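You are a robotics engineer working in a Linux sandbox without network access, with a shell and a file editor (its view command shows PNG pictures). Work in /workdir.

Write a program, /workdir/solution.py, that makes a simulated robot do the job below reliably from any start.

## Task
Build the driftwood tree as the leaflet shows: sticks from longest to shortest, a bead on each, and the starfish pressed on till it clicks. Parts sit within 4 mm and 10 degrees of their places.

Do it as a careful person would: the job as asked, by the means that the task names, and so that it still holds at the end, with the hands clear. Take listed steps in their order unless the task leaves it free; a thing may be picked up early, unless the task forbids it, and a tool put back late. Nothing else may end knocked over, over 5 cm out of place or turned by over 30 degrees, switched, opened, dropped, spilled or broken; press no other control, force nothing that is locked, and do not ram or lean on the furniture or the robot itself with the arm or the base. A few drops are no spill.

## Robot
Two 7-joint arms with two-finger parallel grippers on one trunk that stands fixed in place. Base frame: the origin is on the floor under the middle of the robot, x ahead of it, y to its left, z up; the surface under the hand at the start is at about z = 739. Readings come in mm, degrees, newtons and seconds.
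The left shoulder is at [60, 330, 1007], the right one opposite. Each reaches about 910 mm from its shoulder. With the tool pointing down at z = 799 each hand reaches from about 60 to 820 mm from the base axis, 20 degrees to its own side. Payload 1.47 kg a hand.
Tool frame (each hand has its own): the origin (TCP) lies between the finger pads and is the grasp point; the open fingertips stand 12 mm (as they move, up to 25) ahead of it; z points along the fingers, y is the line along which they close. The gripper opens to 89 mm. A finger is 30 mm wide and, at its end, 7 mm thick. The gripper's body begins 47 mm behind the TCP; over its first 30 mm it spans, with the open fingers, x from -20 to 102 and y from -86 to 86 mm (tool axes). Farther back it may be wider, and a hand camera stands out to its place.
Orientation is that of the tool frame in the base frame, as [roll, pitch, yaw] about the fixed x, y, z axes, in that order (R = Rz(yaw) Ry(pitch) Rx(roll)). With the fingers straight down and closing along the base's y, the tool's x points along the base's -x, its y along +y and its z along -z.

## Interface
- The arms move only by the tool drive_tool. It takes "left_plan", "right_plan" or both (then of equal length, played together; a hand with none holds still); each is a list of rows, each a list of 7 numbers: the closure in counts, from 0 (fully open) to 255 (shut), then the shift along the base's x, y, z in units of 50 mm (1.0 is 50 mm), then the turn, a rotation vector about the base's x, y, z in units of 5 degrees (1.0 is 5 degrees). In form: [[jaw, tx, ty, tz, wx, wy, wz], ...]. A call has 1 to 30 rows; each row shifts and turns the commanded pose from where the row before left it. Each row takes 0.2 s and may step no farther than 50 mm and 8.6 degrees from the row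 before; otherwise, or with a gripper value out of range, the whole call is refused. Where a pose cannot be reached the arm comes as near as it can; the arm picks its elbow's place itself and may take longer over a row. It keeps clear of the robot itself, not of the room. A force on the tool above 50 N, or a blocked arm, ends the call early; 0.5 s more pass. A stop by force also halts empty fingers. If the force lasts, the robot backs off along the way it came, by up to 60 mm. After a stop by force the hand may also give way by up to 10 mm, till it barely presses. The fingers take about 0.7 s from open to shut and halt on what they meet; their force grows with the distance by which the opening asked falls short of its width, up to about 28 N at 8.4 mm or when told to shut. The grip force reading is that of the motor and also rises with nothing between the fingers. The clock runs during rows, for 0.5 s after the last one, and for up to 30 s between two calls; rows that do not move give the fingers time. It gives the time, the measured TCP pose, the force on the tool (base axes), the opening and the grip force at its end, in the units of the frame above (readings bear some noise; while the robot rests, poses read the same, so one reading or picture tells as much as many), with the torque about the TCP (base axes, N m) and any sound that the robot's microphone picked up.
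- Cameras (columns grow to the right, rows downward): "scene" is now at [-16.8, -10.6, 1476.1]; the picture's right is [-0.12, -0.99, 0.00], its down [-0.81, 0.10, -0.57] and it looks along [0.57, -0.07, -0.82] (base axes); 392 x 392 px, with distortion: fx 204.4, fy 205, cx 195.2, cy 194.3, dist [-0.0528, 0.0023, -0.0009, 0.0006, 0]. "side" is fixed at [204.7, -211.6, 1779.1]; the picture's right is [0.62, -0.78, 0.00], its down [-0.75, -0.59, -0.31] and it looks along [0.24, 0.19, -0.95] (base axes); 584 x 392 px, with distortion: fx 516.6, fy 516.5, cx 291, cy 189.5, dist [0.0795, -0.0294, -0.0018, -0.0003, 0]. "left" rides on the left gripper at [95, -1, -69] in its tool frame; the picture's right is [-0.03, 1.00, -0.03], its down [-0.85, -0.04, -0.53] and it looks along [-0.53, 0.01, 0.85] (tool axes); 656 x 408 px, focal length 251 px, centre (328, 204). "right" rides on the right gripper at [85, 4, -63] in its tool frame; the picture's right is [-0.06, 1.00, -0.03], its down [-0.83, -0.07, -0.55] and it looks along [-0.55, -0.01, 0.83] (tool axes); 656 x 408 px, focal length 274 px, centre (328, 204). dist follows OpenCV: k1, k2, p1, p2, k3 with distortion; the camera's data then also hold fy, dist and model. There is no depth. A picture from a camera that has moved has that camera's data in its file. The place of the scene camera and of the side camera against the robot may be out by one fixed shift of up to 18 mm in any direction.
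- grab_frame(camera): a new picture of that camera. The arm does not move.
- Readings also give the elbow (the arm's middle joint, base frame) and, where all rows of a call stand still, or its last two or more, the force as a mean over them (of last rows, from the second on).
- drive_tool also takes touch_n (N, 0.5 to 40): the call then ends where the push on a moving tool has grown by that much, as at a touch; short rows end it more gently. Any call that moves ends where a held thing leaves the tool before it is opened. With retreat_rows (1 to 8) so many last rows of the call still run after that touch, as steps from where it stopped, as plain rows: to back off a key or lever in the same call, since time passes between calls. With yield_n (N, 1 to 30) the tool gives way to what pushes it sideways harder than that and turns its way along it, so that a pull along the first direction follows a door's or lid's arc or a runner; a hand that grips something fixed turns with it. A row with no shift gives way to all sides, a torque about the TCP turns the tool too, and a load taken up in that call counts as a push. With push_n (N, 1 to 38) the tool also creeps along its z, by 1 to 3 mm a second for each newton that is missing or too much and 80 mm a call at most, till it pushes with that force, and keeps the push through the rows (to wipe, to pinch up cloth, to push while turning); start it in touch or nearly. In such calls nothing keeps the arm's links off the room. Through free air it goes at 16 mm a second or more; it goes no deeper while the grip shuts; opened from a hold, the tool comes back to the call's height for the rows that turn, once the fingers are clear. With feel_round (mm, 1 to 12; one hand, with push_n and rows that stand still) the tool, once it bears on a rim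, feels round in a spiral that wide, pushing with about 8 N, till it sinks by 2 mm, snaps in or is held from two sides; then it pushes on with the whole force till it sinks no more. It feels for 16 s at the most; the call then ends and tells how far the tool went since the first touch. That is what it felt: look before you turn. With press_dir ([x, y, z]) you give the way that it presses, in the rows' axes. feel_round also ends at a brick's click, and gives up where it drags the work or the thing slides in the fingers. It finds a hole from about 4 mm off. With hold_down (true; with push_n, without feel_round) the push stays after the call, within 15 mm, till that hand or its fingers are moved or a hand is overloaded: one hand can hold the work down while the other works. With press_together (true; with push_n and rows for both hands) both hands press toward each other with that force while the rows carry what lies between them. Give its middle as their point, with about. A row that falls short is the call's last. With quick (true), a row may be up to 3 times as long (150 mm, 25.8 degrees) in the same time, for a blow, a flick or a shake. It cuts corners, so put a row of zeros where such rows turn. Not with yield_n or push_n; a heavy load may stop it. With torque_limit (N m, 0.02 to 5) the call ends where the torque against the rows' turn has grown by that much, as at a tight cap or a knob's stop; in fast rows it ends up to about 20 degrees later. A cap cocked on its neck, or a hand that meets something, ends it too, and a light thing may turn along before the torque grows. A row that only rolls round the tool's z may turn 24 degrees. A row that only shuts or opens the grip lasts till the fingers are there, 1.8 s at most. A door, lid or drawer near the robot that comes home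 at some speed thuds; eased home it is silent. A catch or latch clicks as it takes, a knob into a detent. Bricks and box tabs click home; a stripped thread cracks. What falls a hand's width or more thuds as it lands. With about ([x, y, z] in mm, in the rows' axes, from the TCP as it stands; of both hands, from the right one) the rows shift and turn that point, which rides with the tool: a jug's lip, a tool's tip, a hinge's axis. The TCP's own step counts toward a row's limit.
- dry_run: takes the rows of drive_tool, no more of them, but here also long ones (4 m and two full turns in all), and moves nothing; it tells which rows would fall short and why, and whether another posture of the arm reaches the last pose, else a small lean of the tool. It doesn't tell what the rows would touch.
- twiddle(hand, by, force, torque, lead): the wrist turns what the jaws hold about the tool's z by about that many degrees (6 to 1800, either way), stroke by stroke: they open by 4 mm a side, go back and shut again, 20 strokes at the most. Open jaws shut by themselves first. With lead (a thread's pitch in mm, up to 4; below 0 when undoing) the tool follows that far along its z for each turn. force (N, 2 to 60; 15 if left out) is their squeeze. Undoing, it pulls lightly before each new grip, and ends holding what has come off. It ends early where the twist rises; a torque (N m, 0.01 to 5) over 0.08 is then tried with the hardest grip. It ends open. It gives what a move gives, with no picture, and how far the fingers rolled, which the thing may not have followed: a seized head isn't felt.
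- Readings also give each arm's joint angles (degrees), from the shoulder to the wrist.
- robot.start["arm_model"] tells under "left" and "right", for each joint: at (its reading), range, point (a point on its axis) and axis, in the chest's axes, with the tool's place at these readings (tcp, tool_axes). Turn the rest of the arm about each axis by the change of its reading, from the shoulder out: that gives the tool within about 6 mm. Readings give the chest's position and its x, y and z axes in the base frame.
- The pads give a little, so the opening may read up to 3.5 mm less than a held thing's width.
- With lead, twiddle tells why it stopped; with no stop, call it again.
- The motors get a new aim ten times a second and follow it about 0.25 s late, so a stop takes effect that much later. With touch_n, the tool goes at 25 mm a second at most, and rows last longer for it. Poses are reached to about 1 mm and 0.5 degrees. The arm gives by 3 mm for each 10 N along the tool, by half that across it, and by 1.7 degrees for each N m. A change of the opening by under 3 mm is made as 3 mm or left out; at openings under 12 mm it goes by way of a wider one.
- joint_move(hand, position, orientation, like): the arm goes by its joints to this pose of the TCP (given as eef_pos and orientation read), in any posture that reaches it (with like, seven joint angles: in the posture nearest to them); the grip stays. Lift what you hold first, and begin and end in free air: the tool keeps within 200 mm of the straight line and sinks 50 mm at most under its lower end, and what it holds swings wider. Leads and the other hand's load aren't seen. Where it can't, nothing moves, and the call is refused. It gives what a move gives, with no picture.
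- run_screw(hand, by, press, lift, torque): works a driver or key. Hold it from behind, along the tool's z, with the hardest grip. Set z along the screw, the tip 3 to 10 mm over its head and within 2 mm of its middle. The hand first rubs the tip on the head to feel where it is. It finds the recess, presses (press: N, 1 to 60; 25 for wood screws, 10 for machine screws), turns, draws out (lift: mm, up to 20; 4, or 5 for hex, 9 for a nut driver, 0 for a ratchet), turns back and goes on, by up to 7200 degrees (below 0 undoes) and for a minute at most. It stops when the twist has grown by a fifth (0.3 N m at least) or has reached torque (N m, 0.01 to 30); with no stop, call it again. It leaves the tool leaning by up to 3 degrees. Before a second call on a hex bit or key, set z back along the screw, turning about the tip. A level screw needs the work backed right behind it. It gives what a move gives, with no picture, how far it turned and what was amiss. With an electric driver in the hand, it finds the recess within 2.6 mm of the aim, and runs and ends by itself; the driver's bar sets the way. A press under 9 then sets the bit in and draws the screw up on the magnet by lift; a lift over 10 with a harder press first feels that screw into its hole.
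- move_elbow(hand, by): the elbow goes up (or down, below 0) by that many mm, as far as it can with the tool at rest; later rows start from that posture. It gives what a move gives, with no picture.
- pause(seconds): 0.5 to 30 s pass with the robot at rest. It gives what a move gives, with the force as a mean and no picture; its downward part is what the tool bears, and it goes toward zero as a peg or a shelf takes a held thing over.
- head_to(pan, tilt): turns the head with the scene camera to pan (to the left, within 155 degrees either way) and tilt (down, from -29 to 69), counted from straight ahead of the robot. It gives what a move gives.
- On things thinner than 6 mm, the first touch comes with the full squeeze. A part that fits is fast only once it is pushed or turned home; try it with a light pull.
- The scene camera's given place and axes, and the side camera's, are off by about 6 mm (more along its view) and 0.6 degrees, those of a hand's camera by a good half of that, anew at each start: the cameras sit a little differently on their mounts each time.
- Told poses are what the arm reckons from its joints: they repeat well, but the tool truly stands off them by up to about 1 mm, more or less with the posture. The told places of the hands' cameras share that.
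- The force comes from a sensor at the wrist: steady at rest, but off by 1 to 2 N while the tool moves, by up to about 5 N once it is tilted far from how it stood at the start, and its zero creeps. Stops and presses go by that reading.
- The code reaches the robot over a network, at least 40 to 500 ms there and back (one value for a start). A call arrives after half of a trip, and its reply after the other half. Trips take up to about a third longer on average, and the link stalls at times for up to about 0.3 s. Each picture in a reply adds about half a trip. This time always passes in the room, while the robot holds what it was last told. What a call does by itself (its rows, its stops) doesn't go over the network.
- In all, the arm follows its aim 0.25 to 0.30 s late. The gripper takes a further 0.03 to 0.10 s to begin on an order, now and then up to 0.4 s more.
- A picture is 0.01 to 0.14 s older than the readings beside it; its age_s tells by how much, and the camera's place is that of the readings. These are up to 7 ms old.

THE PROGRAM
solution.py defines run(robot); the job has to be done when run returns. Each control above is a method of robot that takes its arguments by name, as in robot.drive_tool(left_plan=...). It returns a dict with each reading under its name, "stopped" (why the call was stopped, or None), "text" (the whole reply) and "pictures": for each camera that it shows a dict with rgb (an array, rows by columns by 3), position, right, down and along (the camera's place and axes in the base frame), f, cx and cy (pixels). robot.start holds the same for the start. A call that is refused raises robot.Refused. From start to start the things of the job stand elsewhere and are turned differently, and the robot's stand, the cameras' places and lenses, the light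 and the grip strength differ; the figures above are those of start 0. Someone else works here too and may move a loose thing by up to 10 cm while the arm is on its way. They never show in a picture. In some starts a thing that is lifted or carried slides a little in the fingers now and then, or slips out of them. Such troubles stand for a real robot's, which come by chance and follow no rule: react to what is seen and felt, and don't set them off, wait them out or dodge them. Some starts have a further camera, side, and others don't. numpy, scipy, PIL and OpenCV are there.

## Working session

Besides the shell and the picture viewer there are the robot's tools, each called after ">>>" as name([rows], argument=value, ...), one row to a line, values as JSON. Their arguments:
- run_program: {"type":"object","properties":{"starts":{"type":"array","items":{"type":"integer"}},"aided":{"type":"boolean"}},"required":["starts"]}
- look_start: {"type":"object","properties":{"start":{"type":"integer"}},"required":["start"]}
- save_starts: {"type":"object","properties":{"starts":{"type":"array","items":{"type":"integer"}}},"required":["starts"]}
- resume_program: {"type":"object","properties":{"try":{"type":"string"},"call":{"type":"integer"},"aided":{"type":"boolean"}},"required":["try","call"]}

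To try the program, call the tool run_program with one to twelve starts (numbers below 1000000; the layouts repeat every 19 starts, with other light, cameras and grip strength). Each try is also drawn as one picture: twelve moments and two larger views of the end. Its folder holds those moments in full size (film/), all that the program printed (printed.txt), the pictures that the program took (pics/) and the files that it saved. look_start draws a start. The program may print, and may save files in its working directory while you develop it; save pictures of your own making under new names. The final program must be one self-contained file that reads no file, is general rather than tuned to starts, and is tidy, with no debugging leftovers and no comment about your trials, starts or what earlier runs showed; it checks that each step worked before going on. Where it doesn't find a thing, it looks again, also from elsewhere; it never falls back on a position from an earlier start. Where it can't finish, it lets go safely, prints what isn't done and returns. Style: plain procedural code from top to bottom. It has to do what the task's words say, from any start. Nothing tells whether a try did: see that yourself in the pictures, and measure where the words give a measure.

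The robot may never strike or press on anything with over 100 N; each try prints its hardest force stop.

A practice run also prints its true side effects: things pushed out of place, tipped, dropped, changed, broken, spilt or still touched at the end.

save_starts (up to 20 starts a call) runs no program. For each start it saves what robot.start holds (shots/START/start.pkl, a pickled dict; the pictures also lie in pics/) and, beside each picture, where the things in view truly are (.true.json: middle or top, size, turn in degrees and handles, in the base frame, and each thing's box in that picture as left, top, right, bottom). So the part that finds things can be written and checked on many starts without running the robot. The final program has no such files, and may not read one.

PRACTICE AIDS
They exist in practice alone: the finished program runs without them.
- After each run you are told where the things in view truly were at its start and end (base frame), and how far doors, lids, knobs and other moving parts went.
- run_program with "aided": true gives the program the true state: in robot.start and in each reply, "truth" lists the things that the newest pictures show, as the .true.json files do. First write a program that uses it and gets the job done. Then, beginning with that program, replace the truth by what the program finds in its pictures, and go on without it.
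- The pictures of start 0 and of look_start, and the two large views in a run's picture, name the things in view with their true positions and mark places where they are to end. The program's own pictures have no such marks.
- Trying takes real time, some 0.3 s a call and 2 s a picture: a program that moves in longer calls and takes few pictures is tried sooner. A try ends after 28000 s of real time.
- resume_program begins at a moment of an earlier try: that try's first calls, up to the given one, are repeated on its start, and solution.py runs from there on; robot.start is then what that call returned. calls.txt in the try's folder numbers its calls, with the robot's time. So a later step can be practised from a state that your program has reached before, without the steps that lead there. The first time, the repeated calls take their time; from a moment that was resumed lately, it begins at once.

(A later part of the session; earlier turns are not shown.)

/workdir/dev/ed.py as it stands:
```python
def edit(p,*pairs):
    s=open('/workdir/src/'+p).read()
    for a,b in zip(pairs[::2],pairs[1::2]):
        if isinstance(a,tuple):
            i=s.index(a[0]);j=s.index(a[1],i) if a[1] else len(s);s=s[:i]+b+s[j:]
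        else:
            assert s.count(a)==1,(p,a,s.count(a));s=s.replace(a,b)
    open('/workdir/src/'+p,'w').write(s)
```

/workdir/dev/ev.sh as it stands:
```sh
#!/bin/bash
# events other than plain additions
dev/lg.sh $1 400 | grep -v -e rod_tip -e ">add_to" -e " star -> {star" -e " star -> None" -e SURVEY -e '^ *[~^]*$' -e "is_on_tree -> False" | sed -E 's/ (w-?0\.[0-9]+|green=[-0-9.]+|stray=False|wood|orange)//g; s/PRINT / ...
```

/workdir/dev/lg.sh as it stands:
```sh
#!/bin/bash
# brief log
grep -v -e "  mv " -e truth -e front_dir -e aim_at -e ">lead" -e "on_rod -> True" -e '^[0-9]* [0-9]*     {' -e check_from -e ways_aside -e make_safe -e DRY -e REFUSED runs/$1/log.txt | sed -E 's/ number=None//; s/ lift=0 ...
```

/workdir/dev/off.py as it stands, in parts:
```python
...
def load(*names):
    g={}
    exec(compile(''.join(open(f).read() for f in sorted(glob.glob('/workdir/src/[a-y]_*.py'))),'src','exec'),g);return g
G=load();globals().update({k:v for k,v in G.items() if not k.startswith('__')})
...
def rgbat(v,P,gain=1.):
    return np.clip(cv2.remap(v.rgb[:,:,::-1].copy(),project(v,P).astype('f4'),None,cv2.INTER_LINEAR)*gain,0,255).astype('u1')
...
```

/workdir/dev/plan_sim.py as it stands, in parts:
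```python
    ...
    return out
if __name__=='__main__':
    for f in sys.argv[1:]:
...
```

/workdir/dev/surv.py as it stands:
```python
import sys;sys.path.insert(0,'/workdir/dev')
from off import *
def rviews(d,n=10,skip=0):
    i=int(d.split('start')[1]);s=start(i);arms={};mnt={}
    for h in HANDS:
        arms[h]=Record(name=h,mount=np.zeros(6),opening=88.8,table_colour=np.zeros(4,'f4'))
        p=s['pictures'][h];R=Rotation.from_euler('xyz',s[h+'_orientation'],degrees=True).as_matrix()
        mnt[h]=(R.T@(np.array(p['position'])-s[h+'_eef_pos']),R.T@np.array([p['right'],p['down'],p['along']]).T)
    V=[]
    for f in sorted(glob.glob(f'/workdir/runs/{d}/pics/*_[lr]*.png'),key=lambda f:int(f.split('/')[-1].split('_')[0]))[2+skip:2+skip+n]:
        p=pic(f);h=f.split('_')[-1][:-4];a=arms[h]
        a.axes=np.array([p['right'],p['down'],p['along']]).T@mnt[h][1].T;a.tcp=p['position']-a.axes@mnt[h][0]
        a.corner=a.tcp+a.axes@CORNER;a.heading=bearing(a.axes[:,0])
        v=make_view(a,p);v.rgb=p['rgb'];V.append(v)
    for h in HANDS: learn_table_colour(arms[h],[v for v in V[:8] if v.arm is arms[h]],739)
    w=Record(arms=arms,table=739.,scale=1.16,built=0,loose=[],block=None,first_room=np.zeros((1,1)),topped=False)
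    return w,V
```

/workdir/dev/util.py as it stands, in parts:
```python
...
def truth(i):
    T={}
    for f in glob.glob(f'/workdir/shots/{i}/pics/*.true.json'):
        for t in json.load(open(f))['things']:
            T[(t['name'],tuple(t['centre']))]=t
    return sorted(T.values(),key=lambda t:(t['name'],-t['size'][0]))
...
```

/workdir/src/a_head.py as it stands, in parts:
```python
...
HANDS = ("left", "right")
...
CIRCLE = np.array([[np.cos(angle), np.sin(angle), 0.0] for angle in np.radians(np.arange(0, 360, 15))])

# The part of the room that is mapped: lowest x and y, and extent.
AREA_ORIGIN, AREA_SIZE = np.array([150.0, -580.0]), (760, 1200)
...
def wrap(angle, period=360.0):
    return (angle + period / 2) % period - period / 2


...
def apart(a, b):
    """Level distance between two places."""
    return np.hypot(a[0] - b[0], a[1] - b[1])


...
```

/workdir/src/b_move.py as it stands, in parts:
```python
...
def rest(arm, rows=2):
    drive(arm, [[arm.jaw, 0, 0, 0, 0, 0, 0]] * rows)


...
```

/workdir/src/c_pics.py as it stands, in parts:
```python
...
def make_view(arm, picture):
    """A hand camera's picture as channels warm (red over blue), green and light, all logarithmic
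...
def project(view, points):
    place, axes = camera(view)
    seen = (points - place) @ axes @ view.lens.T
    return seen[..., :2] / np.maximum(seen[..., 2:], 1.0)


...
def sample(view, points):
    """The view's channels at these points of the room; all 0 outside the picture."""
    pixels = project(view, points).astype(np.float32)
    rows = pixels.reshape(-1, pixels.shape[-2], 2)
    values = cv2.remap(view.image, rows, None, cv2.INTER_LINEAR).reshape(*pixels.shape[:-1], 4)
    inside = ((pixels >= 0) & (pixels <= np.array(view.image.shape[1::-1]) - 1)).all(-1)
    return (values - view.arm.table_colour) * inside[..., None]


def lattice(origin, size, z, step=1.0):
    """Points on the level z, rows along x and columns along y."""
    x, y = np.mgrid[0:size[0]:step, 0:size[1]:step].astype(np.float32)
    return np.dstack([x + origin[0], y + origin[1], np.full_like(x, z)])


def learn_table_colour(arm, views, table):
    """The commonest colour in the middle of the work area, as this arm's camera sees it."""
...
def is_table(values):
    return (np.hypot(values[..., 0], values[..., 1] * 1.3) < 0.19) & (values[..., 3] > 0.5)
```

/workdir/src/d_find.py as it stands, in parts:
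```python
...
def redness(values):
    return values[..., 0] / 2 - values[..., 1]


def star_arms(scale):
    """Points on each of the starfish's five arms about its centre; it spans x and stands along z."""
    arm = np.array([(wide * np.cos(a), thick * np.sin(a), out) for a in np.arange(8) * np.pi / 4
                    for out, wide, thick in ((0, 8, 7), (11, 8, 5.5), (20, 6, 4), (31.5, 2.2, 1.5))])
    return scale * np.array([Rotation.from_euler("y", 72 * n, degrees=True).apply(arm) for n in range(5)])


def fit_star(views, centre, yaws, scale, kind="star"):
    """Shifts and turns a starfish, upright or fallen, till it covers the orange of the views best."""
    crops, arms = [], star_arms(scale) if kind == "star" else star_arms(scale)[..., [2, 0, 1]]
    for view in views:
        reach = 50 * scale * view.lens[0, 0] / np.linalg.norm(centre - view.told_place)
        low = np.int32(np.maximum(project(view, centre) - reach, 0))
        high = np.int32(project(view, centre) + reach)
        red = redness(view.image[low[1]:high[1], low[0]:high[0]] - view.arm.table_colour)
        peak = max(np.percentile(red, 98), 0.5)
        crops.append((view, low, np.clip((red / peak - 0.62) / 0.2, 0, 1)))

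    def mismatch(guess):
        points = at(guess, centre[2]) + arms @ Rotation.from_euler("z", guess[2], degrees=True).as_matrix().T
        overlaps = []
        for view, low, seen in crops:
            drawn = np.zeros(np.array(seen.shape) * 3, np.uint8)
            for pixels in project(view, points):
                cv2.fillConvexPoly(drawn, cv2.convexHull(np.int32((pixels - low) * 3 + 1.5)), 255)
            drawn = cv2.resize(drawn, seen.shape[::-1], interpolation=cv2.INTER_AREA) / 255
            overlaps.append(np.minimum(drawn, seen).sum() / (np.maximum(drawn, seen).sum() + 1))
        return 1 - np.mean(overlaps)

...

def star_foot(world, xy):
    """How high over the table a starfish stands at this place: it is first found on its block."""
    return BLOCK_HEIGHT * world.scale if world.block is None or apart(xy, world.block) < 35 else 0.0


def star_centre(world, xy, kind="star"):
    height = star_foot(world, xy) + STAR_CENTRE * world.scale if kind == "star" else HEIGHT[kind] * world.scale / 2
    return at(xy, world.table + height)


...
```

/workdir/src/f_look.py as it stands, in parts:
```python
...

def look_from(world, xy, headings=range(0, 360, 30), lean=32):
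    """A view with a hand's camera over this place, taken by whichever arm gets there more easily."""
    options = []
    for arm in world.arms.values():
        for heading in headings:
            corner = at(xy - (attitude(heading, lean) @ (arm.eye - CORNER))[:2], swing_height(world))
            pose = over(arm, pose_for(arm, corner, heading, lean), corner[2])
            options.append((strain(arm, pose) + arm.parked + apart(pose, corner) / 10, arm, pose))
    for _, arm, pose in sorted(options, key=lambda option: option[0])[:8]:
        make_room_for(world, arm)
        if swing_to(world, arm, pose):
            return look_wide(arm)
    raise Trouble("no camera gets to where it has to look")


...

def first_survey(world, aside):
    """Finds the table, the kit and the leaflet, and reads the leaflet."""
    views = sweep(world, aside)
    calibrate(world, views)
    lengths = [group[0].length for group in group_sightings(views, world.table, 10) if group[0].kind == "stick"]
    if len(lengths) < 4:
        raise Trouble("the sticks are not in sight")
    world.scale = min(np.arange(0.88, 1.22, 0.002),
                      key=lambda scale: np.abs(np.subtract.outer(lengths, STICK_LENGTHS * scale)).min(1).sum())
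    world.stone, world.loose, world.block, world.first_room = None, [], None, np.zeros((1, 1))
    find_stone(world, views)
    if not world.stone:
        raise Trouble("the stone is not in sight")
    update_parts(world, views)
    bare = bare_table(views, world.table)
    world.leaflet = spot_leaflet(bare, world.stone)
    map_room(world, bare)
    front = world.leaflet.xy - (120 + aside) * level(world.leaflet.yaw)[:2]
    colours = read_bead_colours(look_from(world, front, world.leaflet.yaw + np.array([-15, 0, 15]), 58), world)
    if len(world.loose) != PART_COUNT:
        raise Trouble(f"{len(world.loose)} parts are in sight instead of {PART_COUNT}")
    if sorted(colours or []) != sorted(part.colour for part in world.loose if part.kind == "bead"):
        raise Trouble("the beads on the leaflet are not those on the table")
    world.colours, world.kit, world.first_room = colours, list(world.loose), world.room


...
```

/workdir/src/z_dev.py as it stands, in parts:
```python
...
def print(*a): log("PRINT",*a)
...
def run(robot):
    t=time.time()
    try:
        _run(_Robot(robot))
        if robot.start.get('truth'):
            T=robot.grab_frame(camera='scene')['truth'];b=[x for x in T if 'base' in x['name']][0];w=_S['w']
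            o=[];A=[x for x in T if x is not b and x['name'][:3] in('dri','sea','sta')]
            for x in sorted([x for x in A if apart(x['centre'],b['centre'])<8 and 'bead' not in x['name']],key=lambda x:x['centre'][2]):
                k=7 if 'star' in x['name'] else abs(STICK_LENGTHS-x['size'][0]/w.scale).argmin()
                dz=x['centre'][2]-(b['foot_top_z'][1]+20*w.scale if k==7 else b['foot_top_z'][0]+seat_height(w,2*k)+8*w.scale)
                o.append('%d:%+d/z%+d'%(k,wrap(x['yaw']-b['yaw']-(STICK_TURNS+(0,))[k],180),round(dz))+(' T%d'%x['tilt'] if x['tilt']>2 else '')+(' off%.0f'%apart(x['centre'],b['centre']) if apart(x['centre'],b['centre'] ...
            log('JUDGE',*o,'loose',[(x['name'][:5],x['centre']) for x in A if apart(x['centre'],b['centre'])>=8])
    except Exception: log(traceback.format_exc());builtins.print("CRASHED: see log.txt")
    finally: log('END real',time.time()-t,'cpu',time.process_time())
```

View /tmp/a.png

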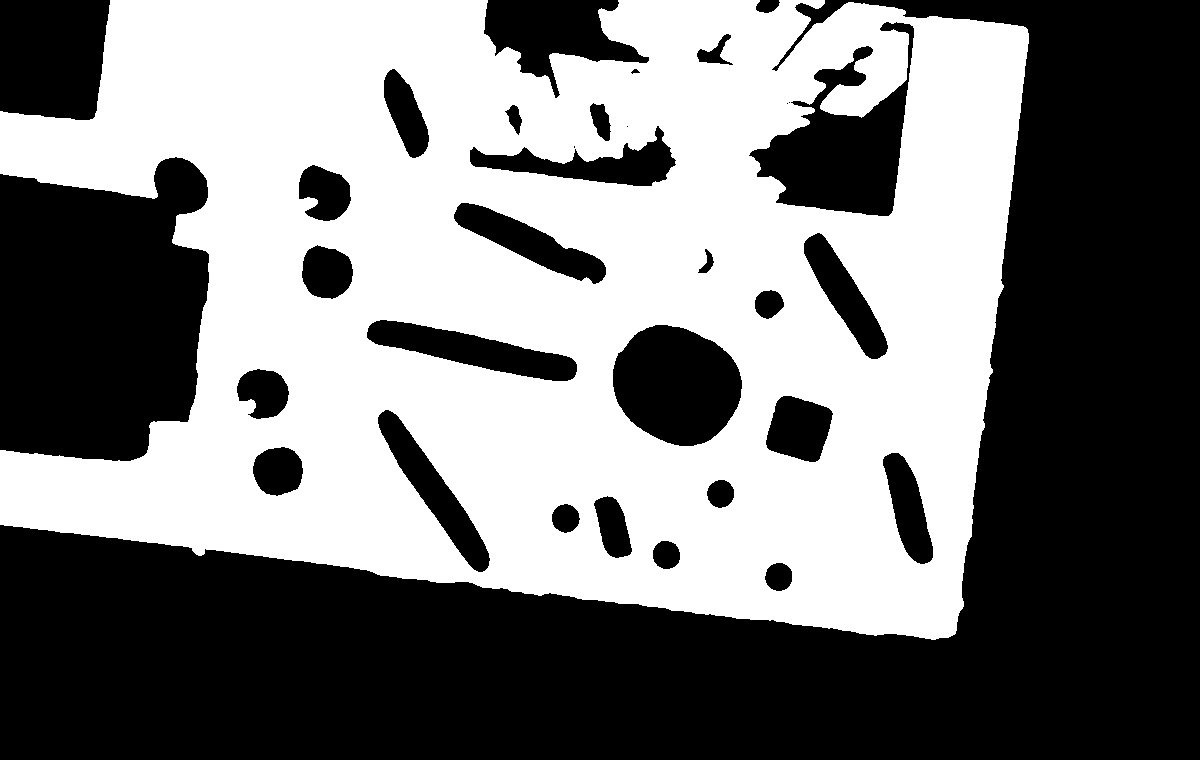

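```bash
cd /workdir && cat > /tmp/t.py <<'EOF'
import sys;sys.path.insert(0,'/workdir/dev')
from surv import *
import os
R={}
for d in sorted(os.listdir('runs')):
    if d[:3]>='016' and len(glob.glob(f'runs/{d}/pics/*_[lr]*.png'))>=12 and open(f'runs/{d}/calls.txt').readline().startswith('1 '): R[int(d.split('start')[1])]=d
json.dump(R,open('dev/surveys.json','w'))
for i,d in sorted(R.items()):
    w,V=rviews(d,8);o=[]
    for h in HANDS:
        vs=[v for v in V if v.arm.name==h];tc=w.arms[h].table_colour
        x=np.vstack([sample(v,lattice((330,-250),(280,600),742,3)).reshape(-1,4) for v in vs]);x=x[is_table(x)]
        sat=np.mean([(v.rgb.min(-1)>250).mean() for v in vs])
        o.append('%s warm %.2f gr %.2f L %.2f | light 0.1/99/99.9%%: %.2f %.2f %.2f head %.2f sat %.3f'%(h[0],*tc[:3],*np.percentile(x[:,2],[.1,99,99.9]),np.log(261)-tc[2],sat))
    print(d[4:],*o,sep='  ')
EOF
python /tmp/t.py | sed 's/light 0.1\/99\/99.9%://g; s/warm //g; s/start//'
```

```text
0  l -0.14 gr 0.07 L 4.65 |  -0.68 0.22 0.26 head 0.92 sat 0.000  r -0.18 gr 0.09 L 4.64 |  -1.01 0.26 0.28 head 0.93 sat 0.000
1  l -0.19 gr 0.08 L 4.08 |  -0.77 0.27 0.32 head 1.49 sat 0.000  r -0.17 gr -0.01 L 4.16 |  -0.91 0.29 0.36 head 1.40 sat 0.000
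2  l -0.31 gr 0.06 L 4.12 |  -0.94 0.33 0.37 head 1.44 sat 0.001  r -0.28 gr 0.05 L 4.10 |  -0.97 0.32 0.36 head 1.47 sat 0.001
3  l -0.18 gr 0.02 L 4.26 |  -0.79 0.24 0.28 head 1.31 sat 0.000  r -0.17 gr 0.04 L 4.43 |  -0.80 0.23 0.27 head 1.14 sat 0.000
4  l -0.30 gr -0.02 L 4.13 |  -0.76 0.31 0.86 head 1.44 sat 0.000  r -0.28 gr 0.01 L 4.18 |  -0.74 0.20 0.24 head 1.39 sat 0.000
5  l -0.30 gr 0.08 L 4.13 |  -0.84 0.35 0.38 head 1.43 sat 0.000  r -0.31 gr -0.01 L 4.35 |  -0.88 0.28 0.31 head 1.22 sat 0.000
6  l -0.22 gr -0.01 L 4.03 |  -0.61 0.26 0.29 head 1.54 sat 0.000  r -0.23 gr 0.03 L 4.16 |  -0.94 0.28 0.34 head 1.41 sat 0.000
7  l -0.15 gr -0.06 L 4.25 |  -0.68 0.35 0.38 head 1.31 sat 0.000  r -0.25 gr -0.05 L 4.23 |  -0.78 0.31 0.34 head 1.33 sat 0.000
8  l -0.23 gr -0.00 L 4.04 |  -0.78 0.43 0.80 head 1.53 sat 0.000  r -0.33 gr -0.02 L 4.21 |  -1.04 0.21 0.25 head 1.35 sat 0.000
9  l -0.30 gr -0.04 L 4.01 |  -0.96 0.30 0.33 head 1.55 sat 0.000  r -0.23 gr -0.05 L 4.22 |  -0.95 0.28 0.31 head 1.34 sat 0.000
10  l -0.17 gr -0.01 L 4.42 |  -0.82 0.20 0.66 head 1.14 sat 0.000  r -0.25 gr 0.04 L 4.49 |  -0.82 0.28 0.33 head 1.08 sat 0.001
11  l -0.24 gr 0.02 L 4.18 |  -0.98 0.28 0.31 head 1.39 sat 0.001  r -0.32 gr 0.09 L 4.30 |  -0.85 0.23 0.26 head 1.26 sat 0.001
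12  l -0.34 gr 0.01 L 4.39 |  -0.61 0.28 0.33 head 1.18 sat 0.000  r -0.33 gr -0.01 L 4.50 |  -0.88 0.25 0.28 head 1.07 sat 0.001
13  l -0.18 gr 0.02 L 4.52 |  -1.05 0.23 0.51 head 1.04 sat 0.001  r -0.19 gr 0.05 L 4.54 |  -1.04 0.34 0.58 head 1.03 sat 0.009
14  l -0.34 gr 0.07 L 4.39 |  -0.66 0.21 0.23 head 1.17 sat 0.001  r -0.27 gr 0.01 L 4.43 |  -0.73 0.26 0.31 head 1.14 sat 0.001
15  l -0.26 gr -0.06 L 4.16 |  -0.93 0.20 0.22 head 1.41 sat 0.000  r -0.26 gr 0.02 L 4.43 |  -0.91 0.24 0.32 head 1.13 sat 0.005
18  l -0.35 gr 0.10 L 4.14 |  -0.54 0.34 0.37 head 1.43 sat 0.016  r -0.33 gr 0.10 L 4.63 |  -0.93 0.37 0.47 head 0.93 sat 0.054
19  l -0.19 gr 0.04 L 4.78 |  -0.58 0.26 0.29 head 0.79 sat 0.001  r -0.11 gr 0.05 L 4.72 |  -0.91 0.25 0.30 head 0.85 sat 0.000
20  l -0.35 gr -0.06 L 4.46 |  -0.78 0.25 0.29 head 1.11 sat 0.000  r -0.35 gr -0.03 L 4.37 |  -0.90 0.31 0.33 head 1.19 sat 0.000
21  l -0.27 gr 0.01 L 4.27 |  -0.75 0.31 0.35 head 1.29 sat 0.000  r -0.28 gr 0.04 L 4.20 |  -0.78 0.28 0.31 head 1.36 sat 0.000
22  l -0.12 gr 0.08 L 4.23 |  -0.67 0.41 0.49 head 1.34 sat 0.000  r -0.15 gr 0.05 L 4.35 |  -0.70 0.26 0.30 head 1.21 sat 0.001
24  l -0.29 gr 0.08 L 4.18 |  -0.71 0.31 0.34 head 1.38 sat 0.000  r -0.18 gr 0.08 L 4.32 |  -0.85 0.27 0.30 head 1.25 sat 0.000
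25  l -0.20 gr 0.04 L 4.26 |  -0.61 0.35 0.38 head 1.31 sat 0.000  r -0.35 gr 0.06 L 4.34 |  -0.90 0.30 0.34 head 1.22 sat 0.000
28  l -0.14 gr 0.02 L 4.40 |  -0.91 0.33 0.40 head 1.16 sat 0.000  r -0.27 gr -0.03 L 4.37 |  -0.98 0.29 0.32 head 1.19 sat 0.000
30  l -0.33 gr 0.02 L 4.30 |  -0.57 0.28 0.32 head 1.26 sat 0.000  r -0.30 gr -0.01 L 4.45 |  -0.73 0.31 0.38 head 1.11 sat 0.000
31  l -0.12 gr -0.02 L 4.30 |  -0.79 0.30 0.35 head 1.26 sat 0.000  r -0.28 gr 0.02 L 4.33 |  -0.99 0.29 0.31 head 1.23 sat 0.002
35  l -0.32 gr 0.03 L 4.10 |  -0.80 0.24 0.62 head 1.46 sat 0.000  r -0.19 gr 0.05 L 4.25 |  -0.92 0.42 0.72 head 1.31 sat 0.000
36  l -0.25 gr 0.03 L 4.28 |  -0.84 0.34 0.37 head 1.29 sat 0.000  r -0.36 gr 0.03 L 4.53 |  -0.80 0.26 0.29 head 1.03 sat 0.002
37  l -0.21 gr -0.01 L 4.21 |  -0.94 0.39 0.43 head 1.36 sat 0.000  r -0.15 gr -0.05 L 4.32 |  -0.91 0.28 0.31 head 1.24 sat 0.000
38  l -0.35 gr 0.00 L 4.40 |  -0.83 0.23 0.28 head 1.17 sat 0.000  r -0.25 gr -0.03 L 4.67 |  -0.98 0.32 0.43 head 0.90 sat 0.019
100  l -0.25 gr 0.02 L 4.01 |  -0.91 0.27 0.30 head 1.55 sat 0.000  r -0.15 gr 0.04 L 4.22 |  -0.87 0.29 0.42 head 1.35 sat 0.000
101  l -0.19 gr -0.11 L 4.30 |  -0.73 0.34 0.37 head 1.26 sat 0.000  r -0.26 gr -0.05 L 4.28 |  -0.87 0.27 0.31 head 1.28 sat 0.000
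102  l -0.08 gr 0.04 L 4.31 |  -0.63 0.34 0.37 head 1.26 sat 0.000  r -0.06 gr 0.02 L 4.39 |  -0.78 0.24 0.26 head 1.17 sat 0.000
103  l -0.40 gr 0.01 L 4.32 |  -0.69 0.35 0.61 head 1.24 sat 0.000  r -0.44 gr 0.02 L 4.39 |  -0.80 0.21 0.25 head 1.17 sat 0.000
104  l -0.17 gr 0.03 L 4.30 |  -0.82 0.28 0.34 head 1.26 sat 0.000  r -0.21 gr 0.05 L 4.38 |  -0.89 0.30 0.35 head 1.18 sat 0.001
105  l -0.39 gr 0.03 L 4.26 |  -1.04 0.21 0.70 head 1.31 sat 0.003  r -0.28 gr 0.04 L 4.38 |  -1.05 0.24 0.33 head 1.18 sat 0.000
106  l -0.17 gr 0.03 L 4.21 |  -0.62 0.33 0.36 head 1.35 sat 0.000  r -0.20 gr -0.05 L 4.49 |  -0.77 0.28 0.31 head 1.08 sat 0.000
107  l -0.12 gr 0.05 L 4.51 |  -0.72 0.29 0.63 head 1.06 sat 0.011  r -0.14 gr -0.01 L 4.57 |  -0.87 0.25 0.92 head 1.00 sat 0.023
108  l -0.25 gr -0.01 L 4.22 |  -0.84 0.25 0.83 head 1.35 sat 0.000  r -0.23 gr 0.04 L 4.07 |  -1.03 0.30 0.79 head 1.49 sat 0.000
109  l -0.28 gr 0.11 L 4.37 |  -0.72 0.30 0.34 head 1.19 sat 0.000  r -0.19 gr 0.03 L 4.45 |  -0.77 0.19 0.23 head 1.12 sat 0.000
110  l -0.27 gr 0.00 L 4.16 |  -0.90 0.28 0.32 head 1.41 sat 0.000  r -0.33 gr -0.07 L 4.23 |  -0.87 0.22 0.24 head 1.34 sat 0.000
```

```bash
cd /workdir && cat > dev/stress.py <<'EOF'
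# stress.py SEED [starts...]: survey vision on altered pictures, against the truth
import sys;sys.path.insert(0,'/workdir/dev')
import surv,off
from surv import *
cv2.setNumThreads(1)
R=json.load(open('/workdir/dev/surveys.json'))
def alter(w,V,rng,mode):
    desc=[];L0=rng.uniform(3.9,4.95);W0=rng.uniform(-.48,-.02);G0=rng.uniform(-.1,.1)
    if mode=='hot': L0=rng.uniform(4.6,4.95);W0=rng.choice([-.05,-.1,-.45])
    if mode=='dark': L0=rng.uniform(3.8,4.0)
    for h in HANDS:
        tc=w.arms[h].table_colour;dl=L0+rng.uniform(-.08,.08)-tc[2];dw=W0+rng.uniform(-.05,.05)-tc[0];dg=G0+rng.uniform(-.04,.04)-tc[1]
        gain=np.exp(dl+np.array([dw/2-dg/3,2*dg/3,-dw/2-dg/3]));bl=rng.uniform(.01,.7);nz=rng.uniform(0,3)
        desc.append('L%.2f w%.2f g%.2f b%.1f n%.1f'%(tc[2]+dl,tc[0]+dw,tc[1]+dg,bl,nz))
        for k,v in enumerate(V):
            if v.arm.name!=h: continue
            rgb=np.uint8(np.clip(cv2.GaussianBlur((v.rgb+6.)*gain-6,(0,0),bl)+rng.normal(0,nz,v.rgb.shape)+.5,0,255))
            a=v.arm;a.tcp,a.axes,a.corner,a.heading=v.tcp,v.axes,v.corner,v.heading
            V[k]=make_view(a,dict(rgb=rgb,position=v.told_place,right=v.told_axes[:,0],down=v.told_axes[:,1],along=v.told_axes[:,2],f=v.lens[0,0],cx=v.lens[0,2]+.5,cy=v.lens[1,2]+.5));V[k].rgb=rgb
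        learn_table_colour(w.arms[h],[v for v in V[:8] if v.arm.name==h],739)
    return ' | '.join(desc)
def prep(i,seed,mode):
    w,V=rviews(R[str(i)]);desc=alter(w,V,np.random.default_rng([seed,i]),mode) if mode!='plain' else ''
    return w,V,desc
def test(i,seed,mode):
    w,V,desc=prep(i,seed,mode);rest=V[8:]
    G['sweep']=lambda *a:V[:8];G['look_from']=lambda *a:rest.pop(0);w.colours=None;err=''
    try:G['first_survey'](w,0)
    except Trouble as e: err=str(e)
    T=truth(i);b=[t for t in T if 'base' in t['name']][0];o=[]
    for t in T:
        if t is b or t['name'][:3] not in('dri','sea','sta'): continue
        p=min(w.loose,key=lambda p:apart(p.xy,t['centre']),default=None)
        if not p or apart(p.xy,t['centre'])>3.5 or p.kind[:4] not in t['name']: o.append('%s%s'%(t['name'][:5],t['centre'][:2]))
        elif p.kind!='bead' and abs(wrap(p.yaw-t['yaw'],180))>7:o.append('yaw %s %d'%(p.kind,wrap(p.yaw-t['yaw'],180)))
    nums=sorted(p.number for p in w.loose if p.kind=='stick')
    if nums!=list(range(7)):o.append(str([int(n) for n in nums]))
    st=getattr(w,'stone',None);dy=wrap(st.yaw-b['yaw'],180) if st else 99
    return w,V,dict(i=i,err=err,bad=o,dy=round(float(dy),1),col=''.join(c[0] for c in w.colours or []),desc=desc,leaf=getattr(w,'leaflet',None) and np.r_[w.leaflet.xy,w.leaflet.yaw].round().tolist(),table=round(float(w.table-b['foot_top_z'][0]),1))
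if __name__=='__main__':
    seed,mode,half=int(sys.argv[1]),sys.argv[2],int(sys.argv[3])
    import os
    ref={r['i']:r for h in(0,1) if os.path.exists(f'/tmp/plain{h}.json') for r in json.load(open(f'/tmp/plain{h}.json'))};out=[]
    for i in sorted(map(int,R))[half::2]:
        r=test(i,seed,mode)[2];out.append(r);f=ref.get(i,r)
        if r['err'] or r['bad'] or abs(r['dy'])>3 or r['col']!=f['col'] or abs(r['table'])>2.5 or abs(np.subtract(r['leaf'],f['leaf'])).max()>8: print(*r.values(),f['leaf'] if r['leaf'] and abs(np.subtract(r['leaf'],f['leaf'])).max()>8 else '',flush=True)
    print('done',mode,len(out),'stone yaw rms %.1f'%np.sqrt(np.mean([r['dy']**2 for r in out if r['dy']<90])))
    if mode=='plain': json.dump(out,open(f'/tmp/plain{half}.json','w'))
EOF
cat > dev/stress.sh <<'EOF'
#!/bin/bash
export OMP_NUM_THREADS=1 OPENBLAS_NUM_THREADS=1
python /workdir/dev/stress.py $1 $2 0 > /tmp/s0.txt 2>&1 & python /workdir/dev/stress.py $1 $2 1 > /tmp/s1.txt 2>&1; wait; cat /tmp/s0.txt /tmp/s1.txt | cut -c1-260 | head -${3:-30}
EOF
chmod +x dev/stress.sh
python - <<'EOF'
import sys; sys.path.insert(0,'/workdir/dev')
from ed import edit
edit('c_pics.py',
"""    return (values - view.arm.table_colour) * inside[..., None]
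""",
"""    overexposed = values[..., 2] > np.log(GLARE)
    values -= view.arm.table_colour
    values[overexposed, 0] = np.maximum(values[overexposed, 0], WHITE_WARMTH)
    return values * inside[..., None]
""")
edit('a_head.py',
"""# The part of the room""",
"""# What is brighter than this in a picture has lost its colour, and counts as warm as white things are beside the table.
GLARE, WHITE_WARMTH = 225.0, 0.3

# The part of the room""")
EOF
time dev/stress.sh 0 plain
```

```text
8 16 parts are in sight instead of 15 ['[0, 1, 2, 3, 4, 5, 5, 6]'] -0.0   [643.0, 201.0, 6.0] 2.9 
30  [] 0.8 gbwgbwg  [747.0, 58.0, -5.0] 2.8 
done plain 21 stone yaw rms 1.0
13  [] 0.9 gbwgbwg  [687.0, -66.0, -3.0] 3.9 
36 14 parts are in sight instead of 15 ['starf[482.0, -110.0]'] 0.5   [683.0, 106.0, -1.0] 0.1 
103  ['sea g[734.0, -63.0]'] 1.4 gbwgbwg  [643.0, 200.0, 6.0] 1.3 
107 the beads on the leaflet are not those on the table [] -0.0   [719.0, -62.0, -6.0] 0.5 
done plain 20 stone yaw rms 0.8
real	3m0.473s
user	5m32.984s
sys	0m14.757s
```

```bash
cd /workdir && dev/ev.sh 031_start8 170 4; dev/ev.sh 031_start36 170 4; cat > /tmp/t.py <<'EOF'
import sys;sys.path.insert(0,'/workdir/dev')
from stress import *
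w,V,r=test(8,0,'plain')
for p in w.loose:
    if p.kind=='stick':print(p.xy.round(),round(p.length),p.number,round(p.slant,2),round(p.warm,2),round(p.green,2),round(p.breadth),round(p.width),[k for k,v in enumerate(V) if v is p.view])
print([(t['centre'][:2],t['size'][0]) for t in truth(8) if 'drift' in t['name']])
P=lattice(AREA_ORIGIN,AREA_SIZE,w.table+7,1.5)
k=[k for k,v in enumerate(V) if v is [p for p in w.loose if p.number==5][-1].view][0]
a=rgbat(V[k],P)[::-1,::-1]
w,V,r=test(36,0,'plain')
fs=G['fit_star']
def f2(*a):
    r=fs(*a);print(r.kind,r.xy.round(),round(r.yaw),round(r.match,2),[[k for k,v in enumerate(V) if v is u] for u in a[0]]);return r
G['fit_star']=f2;G['spot_star'](V[:9],w)
t=[t for t in truth(36) if 'star' in t['name']][0];print(t)
ims=[]
for v in V[:9]:
    u=project(v,np.array(t['centre']));ims.append(cv2.resize(cv2.getRectSubPix(v.rgb[:,:,::-1].copy(),(84,84),tuple(map(float,u))),None,fx=2,fy=2))
b=np.vstack([np.hstack(ims[i:i+3]) for i in(0,3,6)])
cv2.imwrite('/tmp/a.png',np.hstack([a[:504],b]))
EOF
python /tmp/t.py
```

```text
84 152 Setback: the fingers are empty.
92 161 Setback: the next part is not in sight.
109 184 stray -> {[204 382] yaw=96 stick stray=True number=1 match=0.52} 
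131 217 >lay_aside {left {[204 382] yaw=96 stick stray=True number=1 match=0.52} {c4.27 [204 382 733 -84 45] o40} {c1.82 [340 260 733 -90 45] o40} c14}
24 43 Setback: 14 parts are in sight instead of 15.
47 92 >lay_aside {left {[456 -48] yaw=-26 bead green} {c0.0 [454 -47 747 -45 30] sh2.5 o38} {c0.01 [398 -58 747 -45 30] sh2.5 o38} c5.3}
145 288 Setback: the arm fell short of a pose.
229 447 >lay_aside {left {[367 291] yaw=-88 stick number=3} {c2.98 [366 356 755 -88 -15] sh65 o42} {c1.19 [356 303 755 -105 -15] sh65 o42} c9.9}
[587. 237.] 59 6 0.03 0.53 0.02 29 26 [2]
[393. 346.] 109 4 0.04 0.54 0.02 30 25 [3]
[464.  13.] 85 5 0.11 0.53 0.02 29 25 [1]
[327. 271.] 206 0 0.22 0.54 0.02 29 25 [0]
[569. -22.] 157 2 0.27 0.53 0.04 30 26 [5]
[268. 273.] 180 1 0.29 0.54 0.02 30 26 [0]
[549. 427.] 133 3 0.33 0.54 0.02 30 26 [3]
[267. 225.] 83 5 0.49 0.54 0.02 31 26 [1]
[([326.0, 272.0], 205.0), ([267.0, 273.0], 181.0), ([570.0, -22.0], 156.0), ([550.0, 428.0], 132.0), ([393.0, 346.0], 108.0), ([465.0, 13.0], 83.0), ([587.0, 238.0], 59.0)]
star [ 482. -111.] 106 0.54 [[5], [4], [1]]
star [507. 431.] 126 0.26 [[3], [0], [8]]
star [704. 538.] 194 0.45 [[2]]
star [701. -23.] 100 0.27 [[8], [6], [5]]
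star [706. 254.] 38 0.21 [[2], [8], [3]]
fallen star [ 477. -113.] 114 0.39 [[5], [4], [6]]
fallen star [522. 456.] 59 0.38 [[3], [0], [8]]
fallen star [709. 574.] 57 0.41 [[2]]
{'name': 'starfish topper', 'centre': [482.0, -110.0, 799.0], 'size': [66.0, 16.0, 77.0], 'yaw': 105.0, 'tilt': 0, 'foot_top_z': [760.0, 838.0]}
```

View /tmp/a.png

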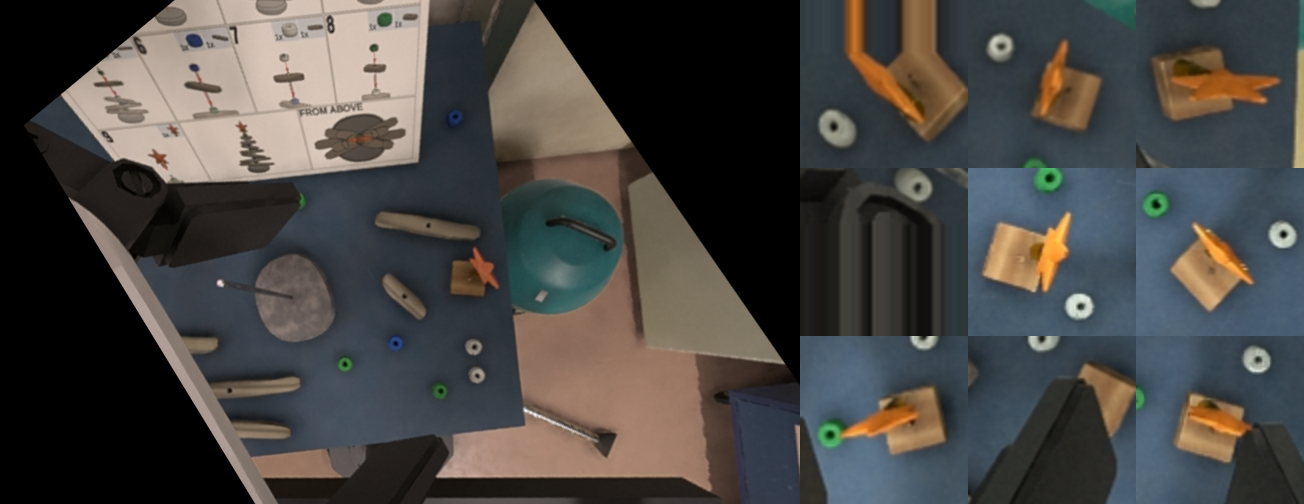

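```bash
cd /workdir && cat > /tmp/t.py <<'EOF'
import sys;sys.path.insert(0,'/workdir/dev')
from stress import *
half=int(sys.argv[1]);out={}
for i in sorted(map(int,R))[half::2]:
    w,V,r=test(i,0,'plain')
    t=[t for t in truth(i) if 'star' in t['name']][0];c=star_centre(w,np.array(t['centre'][:2]))
    clear=sorted([v for v in V[:9] if sample(v,c+star_arms(1.4))[...,3].min()>.5],key=lambda v:apart(v.told_place,c))[:3]
    for v in clear: del v.rgb
    out[i]=(clear,c,t,w.scale)
pickle.dump(out,open(f'/tmp/star{half}.pkl','wb'))
EOF
export OMP_NUM_THREADS=1 OPENBLAS_NUM_THREADS=1; python /tmp/t.py 0 & python /tmp/t.py 1; wait
cat > /tmp/t2.py <<'EOF'
import sys;sys.path.insert(0,'/workdir/dev')
from stress import *
D={**pickle.load(open('/tmp/star0.pkl','rb')),**pickle.load(open('/tmp/star1.pkl','rb'))}
for k in (0,.5,1,1.5,2):
    G['redness']=lambda x,k=k:(x[...,0]-k*x[...,1])/2
    o=[]
    for i,(vs,c,t,s) in sorted(D.items()):
        f=G['fit_star'](vs,c+[2,2,0],range(0,180,15),s);o.append((i,f.match,apart(f.xy,c),wrap(f.yaw-t['yaw'],180)))
    o=np.array(o);print(k,'match mean %.2f'%o[:,1].mean(),[(int(a),round(float(b),2)) for a,b in o[o[:,1].argsort()[:4],:2]],'pos max %.1f yaw rms %.1f max %.1f'%(o[:,2].max(),o[:,3].std(),abs(o[:,3]).max()))
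print([(i,)+tuple(np.median([sample(v,(c+3*CIRCLE))[:,:2] for v in vs],(0,1)).astype(float).round(2).tolist()) for i,(vs,c,t,s) in sorted(D.items())])
EOF
python /tmp/t2.py
```

```text
0 match mean 0.57 [(107, 0.35), (35, 0.37), (103, 0.38), (25, 0.39)] pos max 6.5 yaw rms 1.4 max 4.1
0.5 match mean 0.63 [(35, 0.42), (107, 0.44), (103, 0.44), (7, 0.47)] pos max 3.9 yaw rms 1.0 max 2.5
1 match mean 0.69 [(35, 0.51), (103, 0.52), (8, 0.56), (5, 0.57)] pos max 3.6 yaw rms 0.9 max 2.0
1.5 match mean 0.74 [(103, 0.6), (36, 0.63), (101, 0.63), (35, 0.63)] pos max 2.8 yaw rms 0.8 max 3.1
2 match mean 0.77 [(36, 0.55), (101, 0.68), (103, 0.69), (18, 0.72)] pos max 2.6 yaw rms 0.7 max 1.5
[(0, 1.12, -0.16), (1, 1.52, 0.01), (2, 1.69, -0.0), (3, 1.69, 0.1), (4, 1.33, -0.03), (5, 1.35, -0.03), (6, 1.31, -0.08), (7, 1.11, -0.13), (8, 1.28, -0.02), (9, 1.46, -0.02), (10, 1.63, -0.05), (11, 1.9, 0.18), (12, 1.47, -0.04), (13, 1.17, -0.06), (14, 1.38, 0.08), (15, 1.35, -0.12), (18, 1.26, -0.07), (19, 1.78, 0.2), (20, 1.53, -0.08), (21, 1.47, 0.02), (22, 1.81, 0.06), (24, 1.58, 0.09), (25, 1.32, -0.19), (28, 1.6, 0.14), (30, 1.29, -0.22), (31, 1.72, 0.18), (35, 1.36, -0.1), (36, 1.76, 0.25), (37, 1.73, 0.03), (38, 1.13, -0.12), (100, 1.92, 0.19), (101, 1.48, 0.08), (102, 1.33, -0.12), (103, 1.34, -0.12), (104, 1.62, 0.08), (105, 1.66, 0.15), (106, 2.04, 0.18), (107, 0.93, -0.2), (108, 1.3, -0.13), (109, 1.54, 0.08), (110, 1.79, 0.22)]
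```

```bash
cd /workdir && cat > /tmp/t2.py <<'EOF'
import sys;sys.path.insert(0,'/workdir/dev')
from stress import *
D={**pickle.load(open('/tmp/star0.pkl','rb')),**pickle.load(open('/tmp/star1.pkl','rb'))}
rows=[]
for i in (36,101,103,107,18,35):
    vs,c,t,s=D[i];row=[]
    for v in vs[:2]:
        u=np.int32(project(v,c));x=cv2.warpAffine(v.image,np.float32([[1,0,40-u[0]],[0,1,40-u[1]]]),(80,80))
        lr=x[...,2]+x[...,0]/2-x[...,1]/3;lb=lr-x[...,0];lg=x[...,2]+2*x[...,1]/3
        rgb=np.exp(np.dstack([lb,lg,lr]))-6;x=x-v.arm.table_colour
        g=lambda a:np.dstack([a]*3)
        row+=[rgb,g(x[...,0]*110),g(128+x[...,1]*300),g(redness(x)*250)]
    rows.append(np.hstack(row))
cv2.imwrite('/tmp/a.png',cv2.resize(np.uint8(np.clip(np.vstack(rows),0,255)),None,fx=2,fy=2))
EOF
python /tmp/t2.py
```

```text
(no output)
```

View /tmp/a.png

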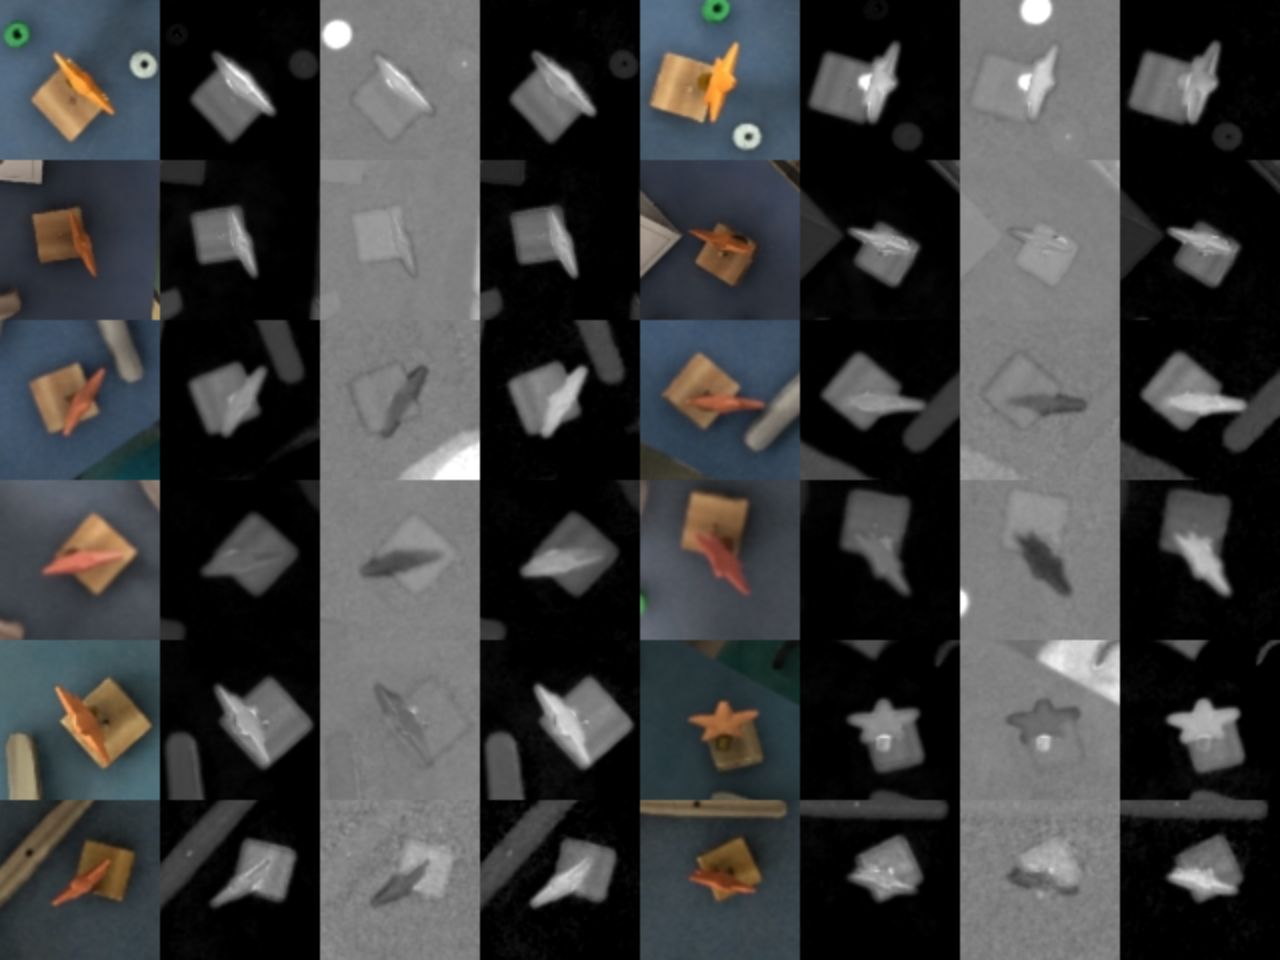

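```bash
cd /workdir && cat > /tmp/t2.py <<'EOF'
import sys;sys.path.insert(0,'/workdir/dev')
from stress import *
import inspect
D={**pickle.load(open('/tmp/star0.pkl','rb')),**pickle.load(open('/tmp/star1.pkl','rb'))}
src=open('src/d_find.py').read();src=src[src.index('def fit_star'):src.index('def star_foot')]
a=src.index('        red = redness');b=src.index('\n    def mismatch')
exec(src[:a]+'        crops.append((view,low,SEEN(view.image[low[1]:high[1], low[0]:high[0]] - view.arm.table_colour)))\n'+src[b:],G)
def rel(x,m): return x/max(np.percentile(x,98),m)
def A(x,t=.62): return np.clip((np.minimum(rel(redness(x),.5),rel(x[...,0],.8))-t)/.2,0,1)
def B(x,k=2,t=.5):
    r=redness(x);c=np.median(x[r>=np.percentile(r,97)],0)
    return np.clip((np.minimum(x[...,0]/max(c[0],.8),1)-k*abs(x[...,1]-c[1])-t)/.2,0,1)
def C(x,t): return np.clip((rel(redness(x),.5)-t)/.15,0,1)
def E(x,f):
    r=rel(redness(x),.5);v=np.uint8(np.clip(r[r>.45],0,1)*255);t=cv2.threshold(v,0,1,cv2.THRESH_OTSU)[0]/255
    return np.clip((r-t+f)/.12+.5,0,1)
for name,f in dict(A62=A,A58=lambda x:A(x,.58),B1=lambda x:B(x,1,.58),B15=lambda x:B(x,1.5,.52),B2=B,C70=lambda x:C(x,.7),E0=lambda x:E(x,0),E3=lambda x:E(x,.03)).items():
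    G['SEEN']=f;o=[]
    for i,(vs,c,t,s) in sorted(D.items()):
        f=G['fit_star'](vs,c+[2,2,0],range(0,180,15),s);o.append((i,f.match,apart(f.xy,c),wrap(f.yaw-t['yaw'],180)))
    o=np.array(o);print(name,'match mean %.2f'%o[:,1].mean(),[(int(a),round(float(b),2)) for a,b in o[o[:,1].argsort()[:4],:2]],'pos max %.1f yaw rms %.1f max %.1f'%(o[:,2].max(),o[:,3].std(),abs(o[:,3]).max()))
EOF
python /tmp/t2.py
```

```text
A62 match mean 0.71 [(22, 0.47), (5, 0.58), (101, 0.6), (100, 0.62)] pos max 4.2 yaw rms 1.0 max 2.2
A58 match mean 0.70 [(22, 0.51), (101, 0.55), (103, 0.57), (5, 0.58)] pos max 4.9 yaw rms 1.0 max 3.2
B1 match mean 0.67 [(101, 0.47), (8, 0.56), (5, 0.57), (105, 0.58)] pos max 4.7 yaw rms 1.5 max 5.3
B15 match mean 0.67 [(101, 0.4), (105, 0.48), (3, 0.55), (24, 0.56)] pos max 5.6 yaw rms 1.2 max 3.8
B2 match mean 0.69 [(101, 0.38), (105, 0.45), (24, 0.53), (3, 0.53)] pos max 6.4 yaw rms 1.1 max 4.7
C70 match mean 0.78 [(36, 0.68), (102, 0.73), (22, 0.73), (35, 0.74)] pos max 2.8 yaw rms 0.7 max 1.8
E0 match mean 0.79 [(36, 0.71), (22, 0.74), (5, 0.75), (7, 0.75)] pos max 2.1 yaw rms 0.8 max 2.4
E3 match mean 0.79 [(36, 0.66), (5, 0.74), (7, 0.74), (22, 0.75)] pos max 2.8 yaw rms 0.8 max 2.1
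```

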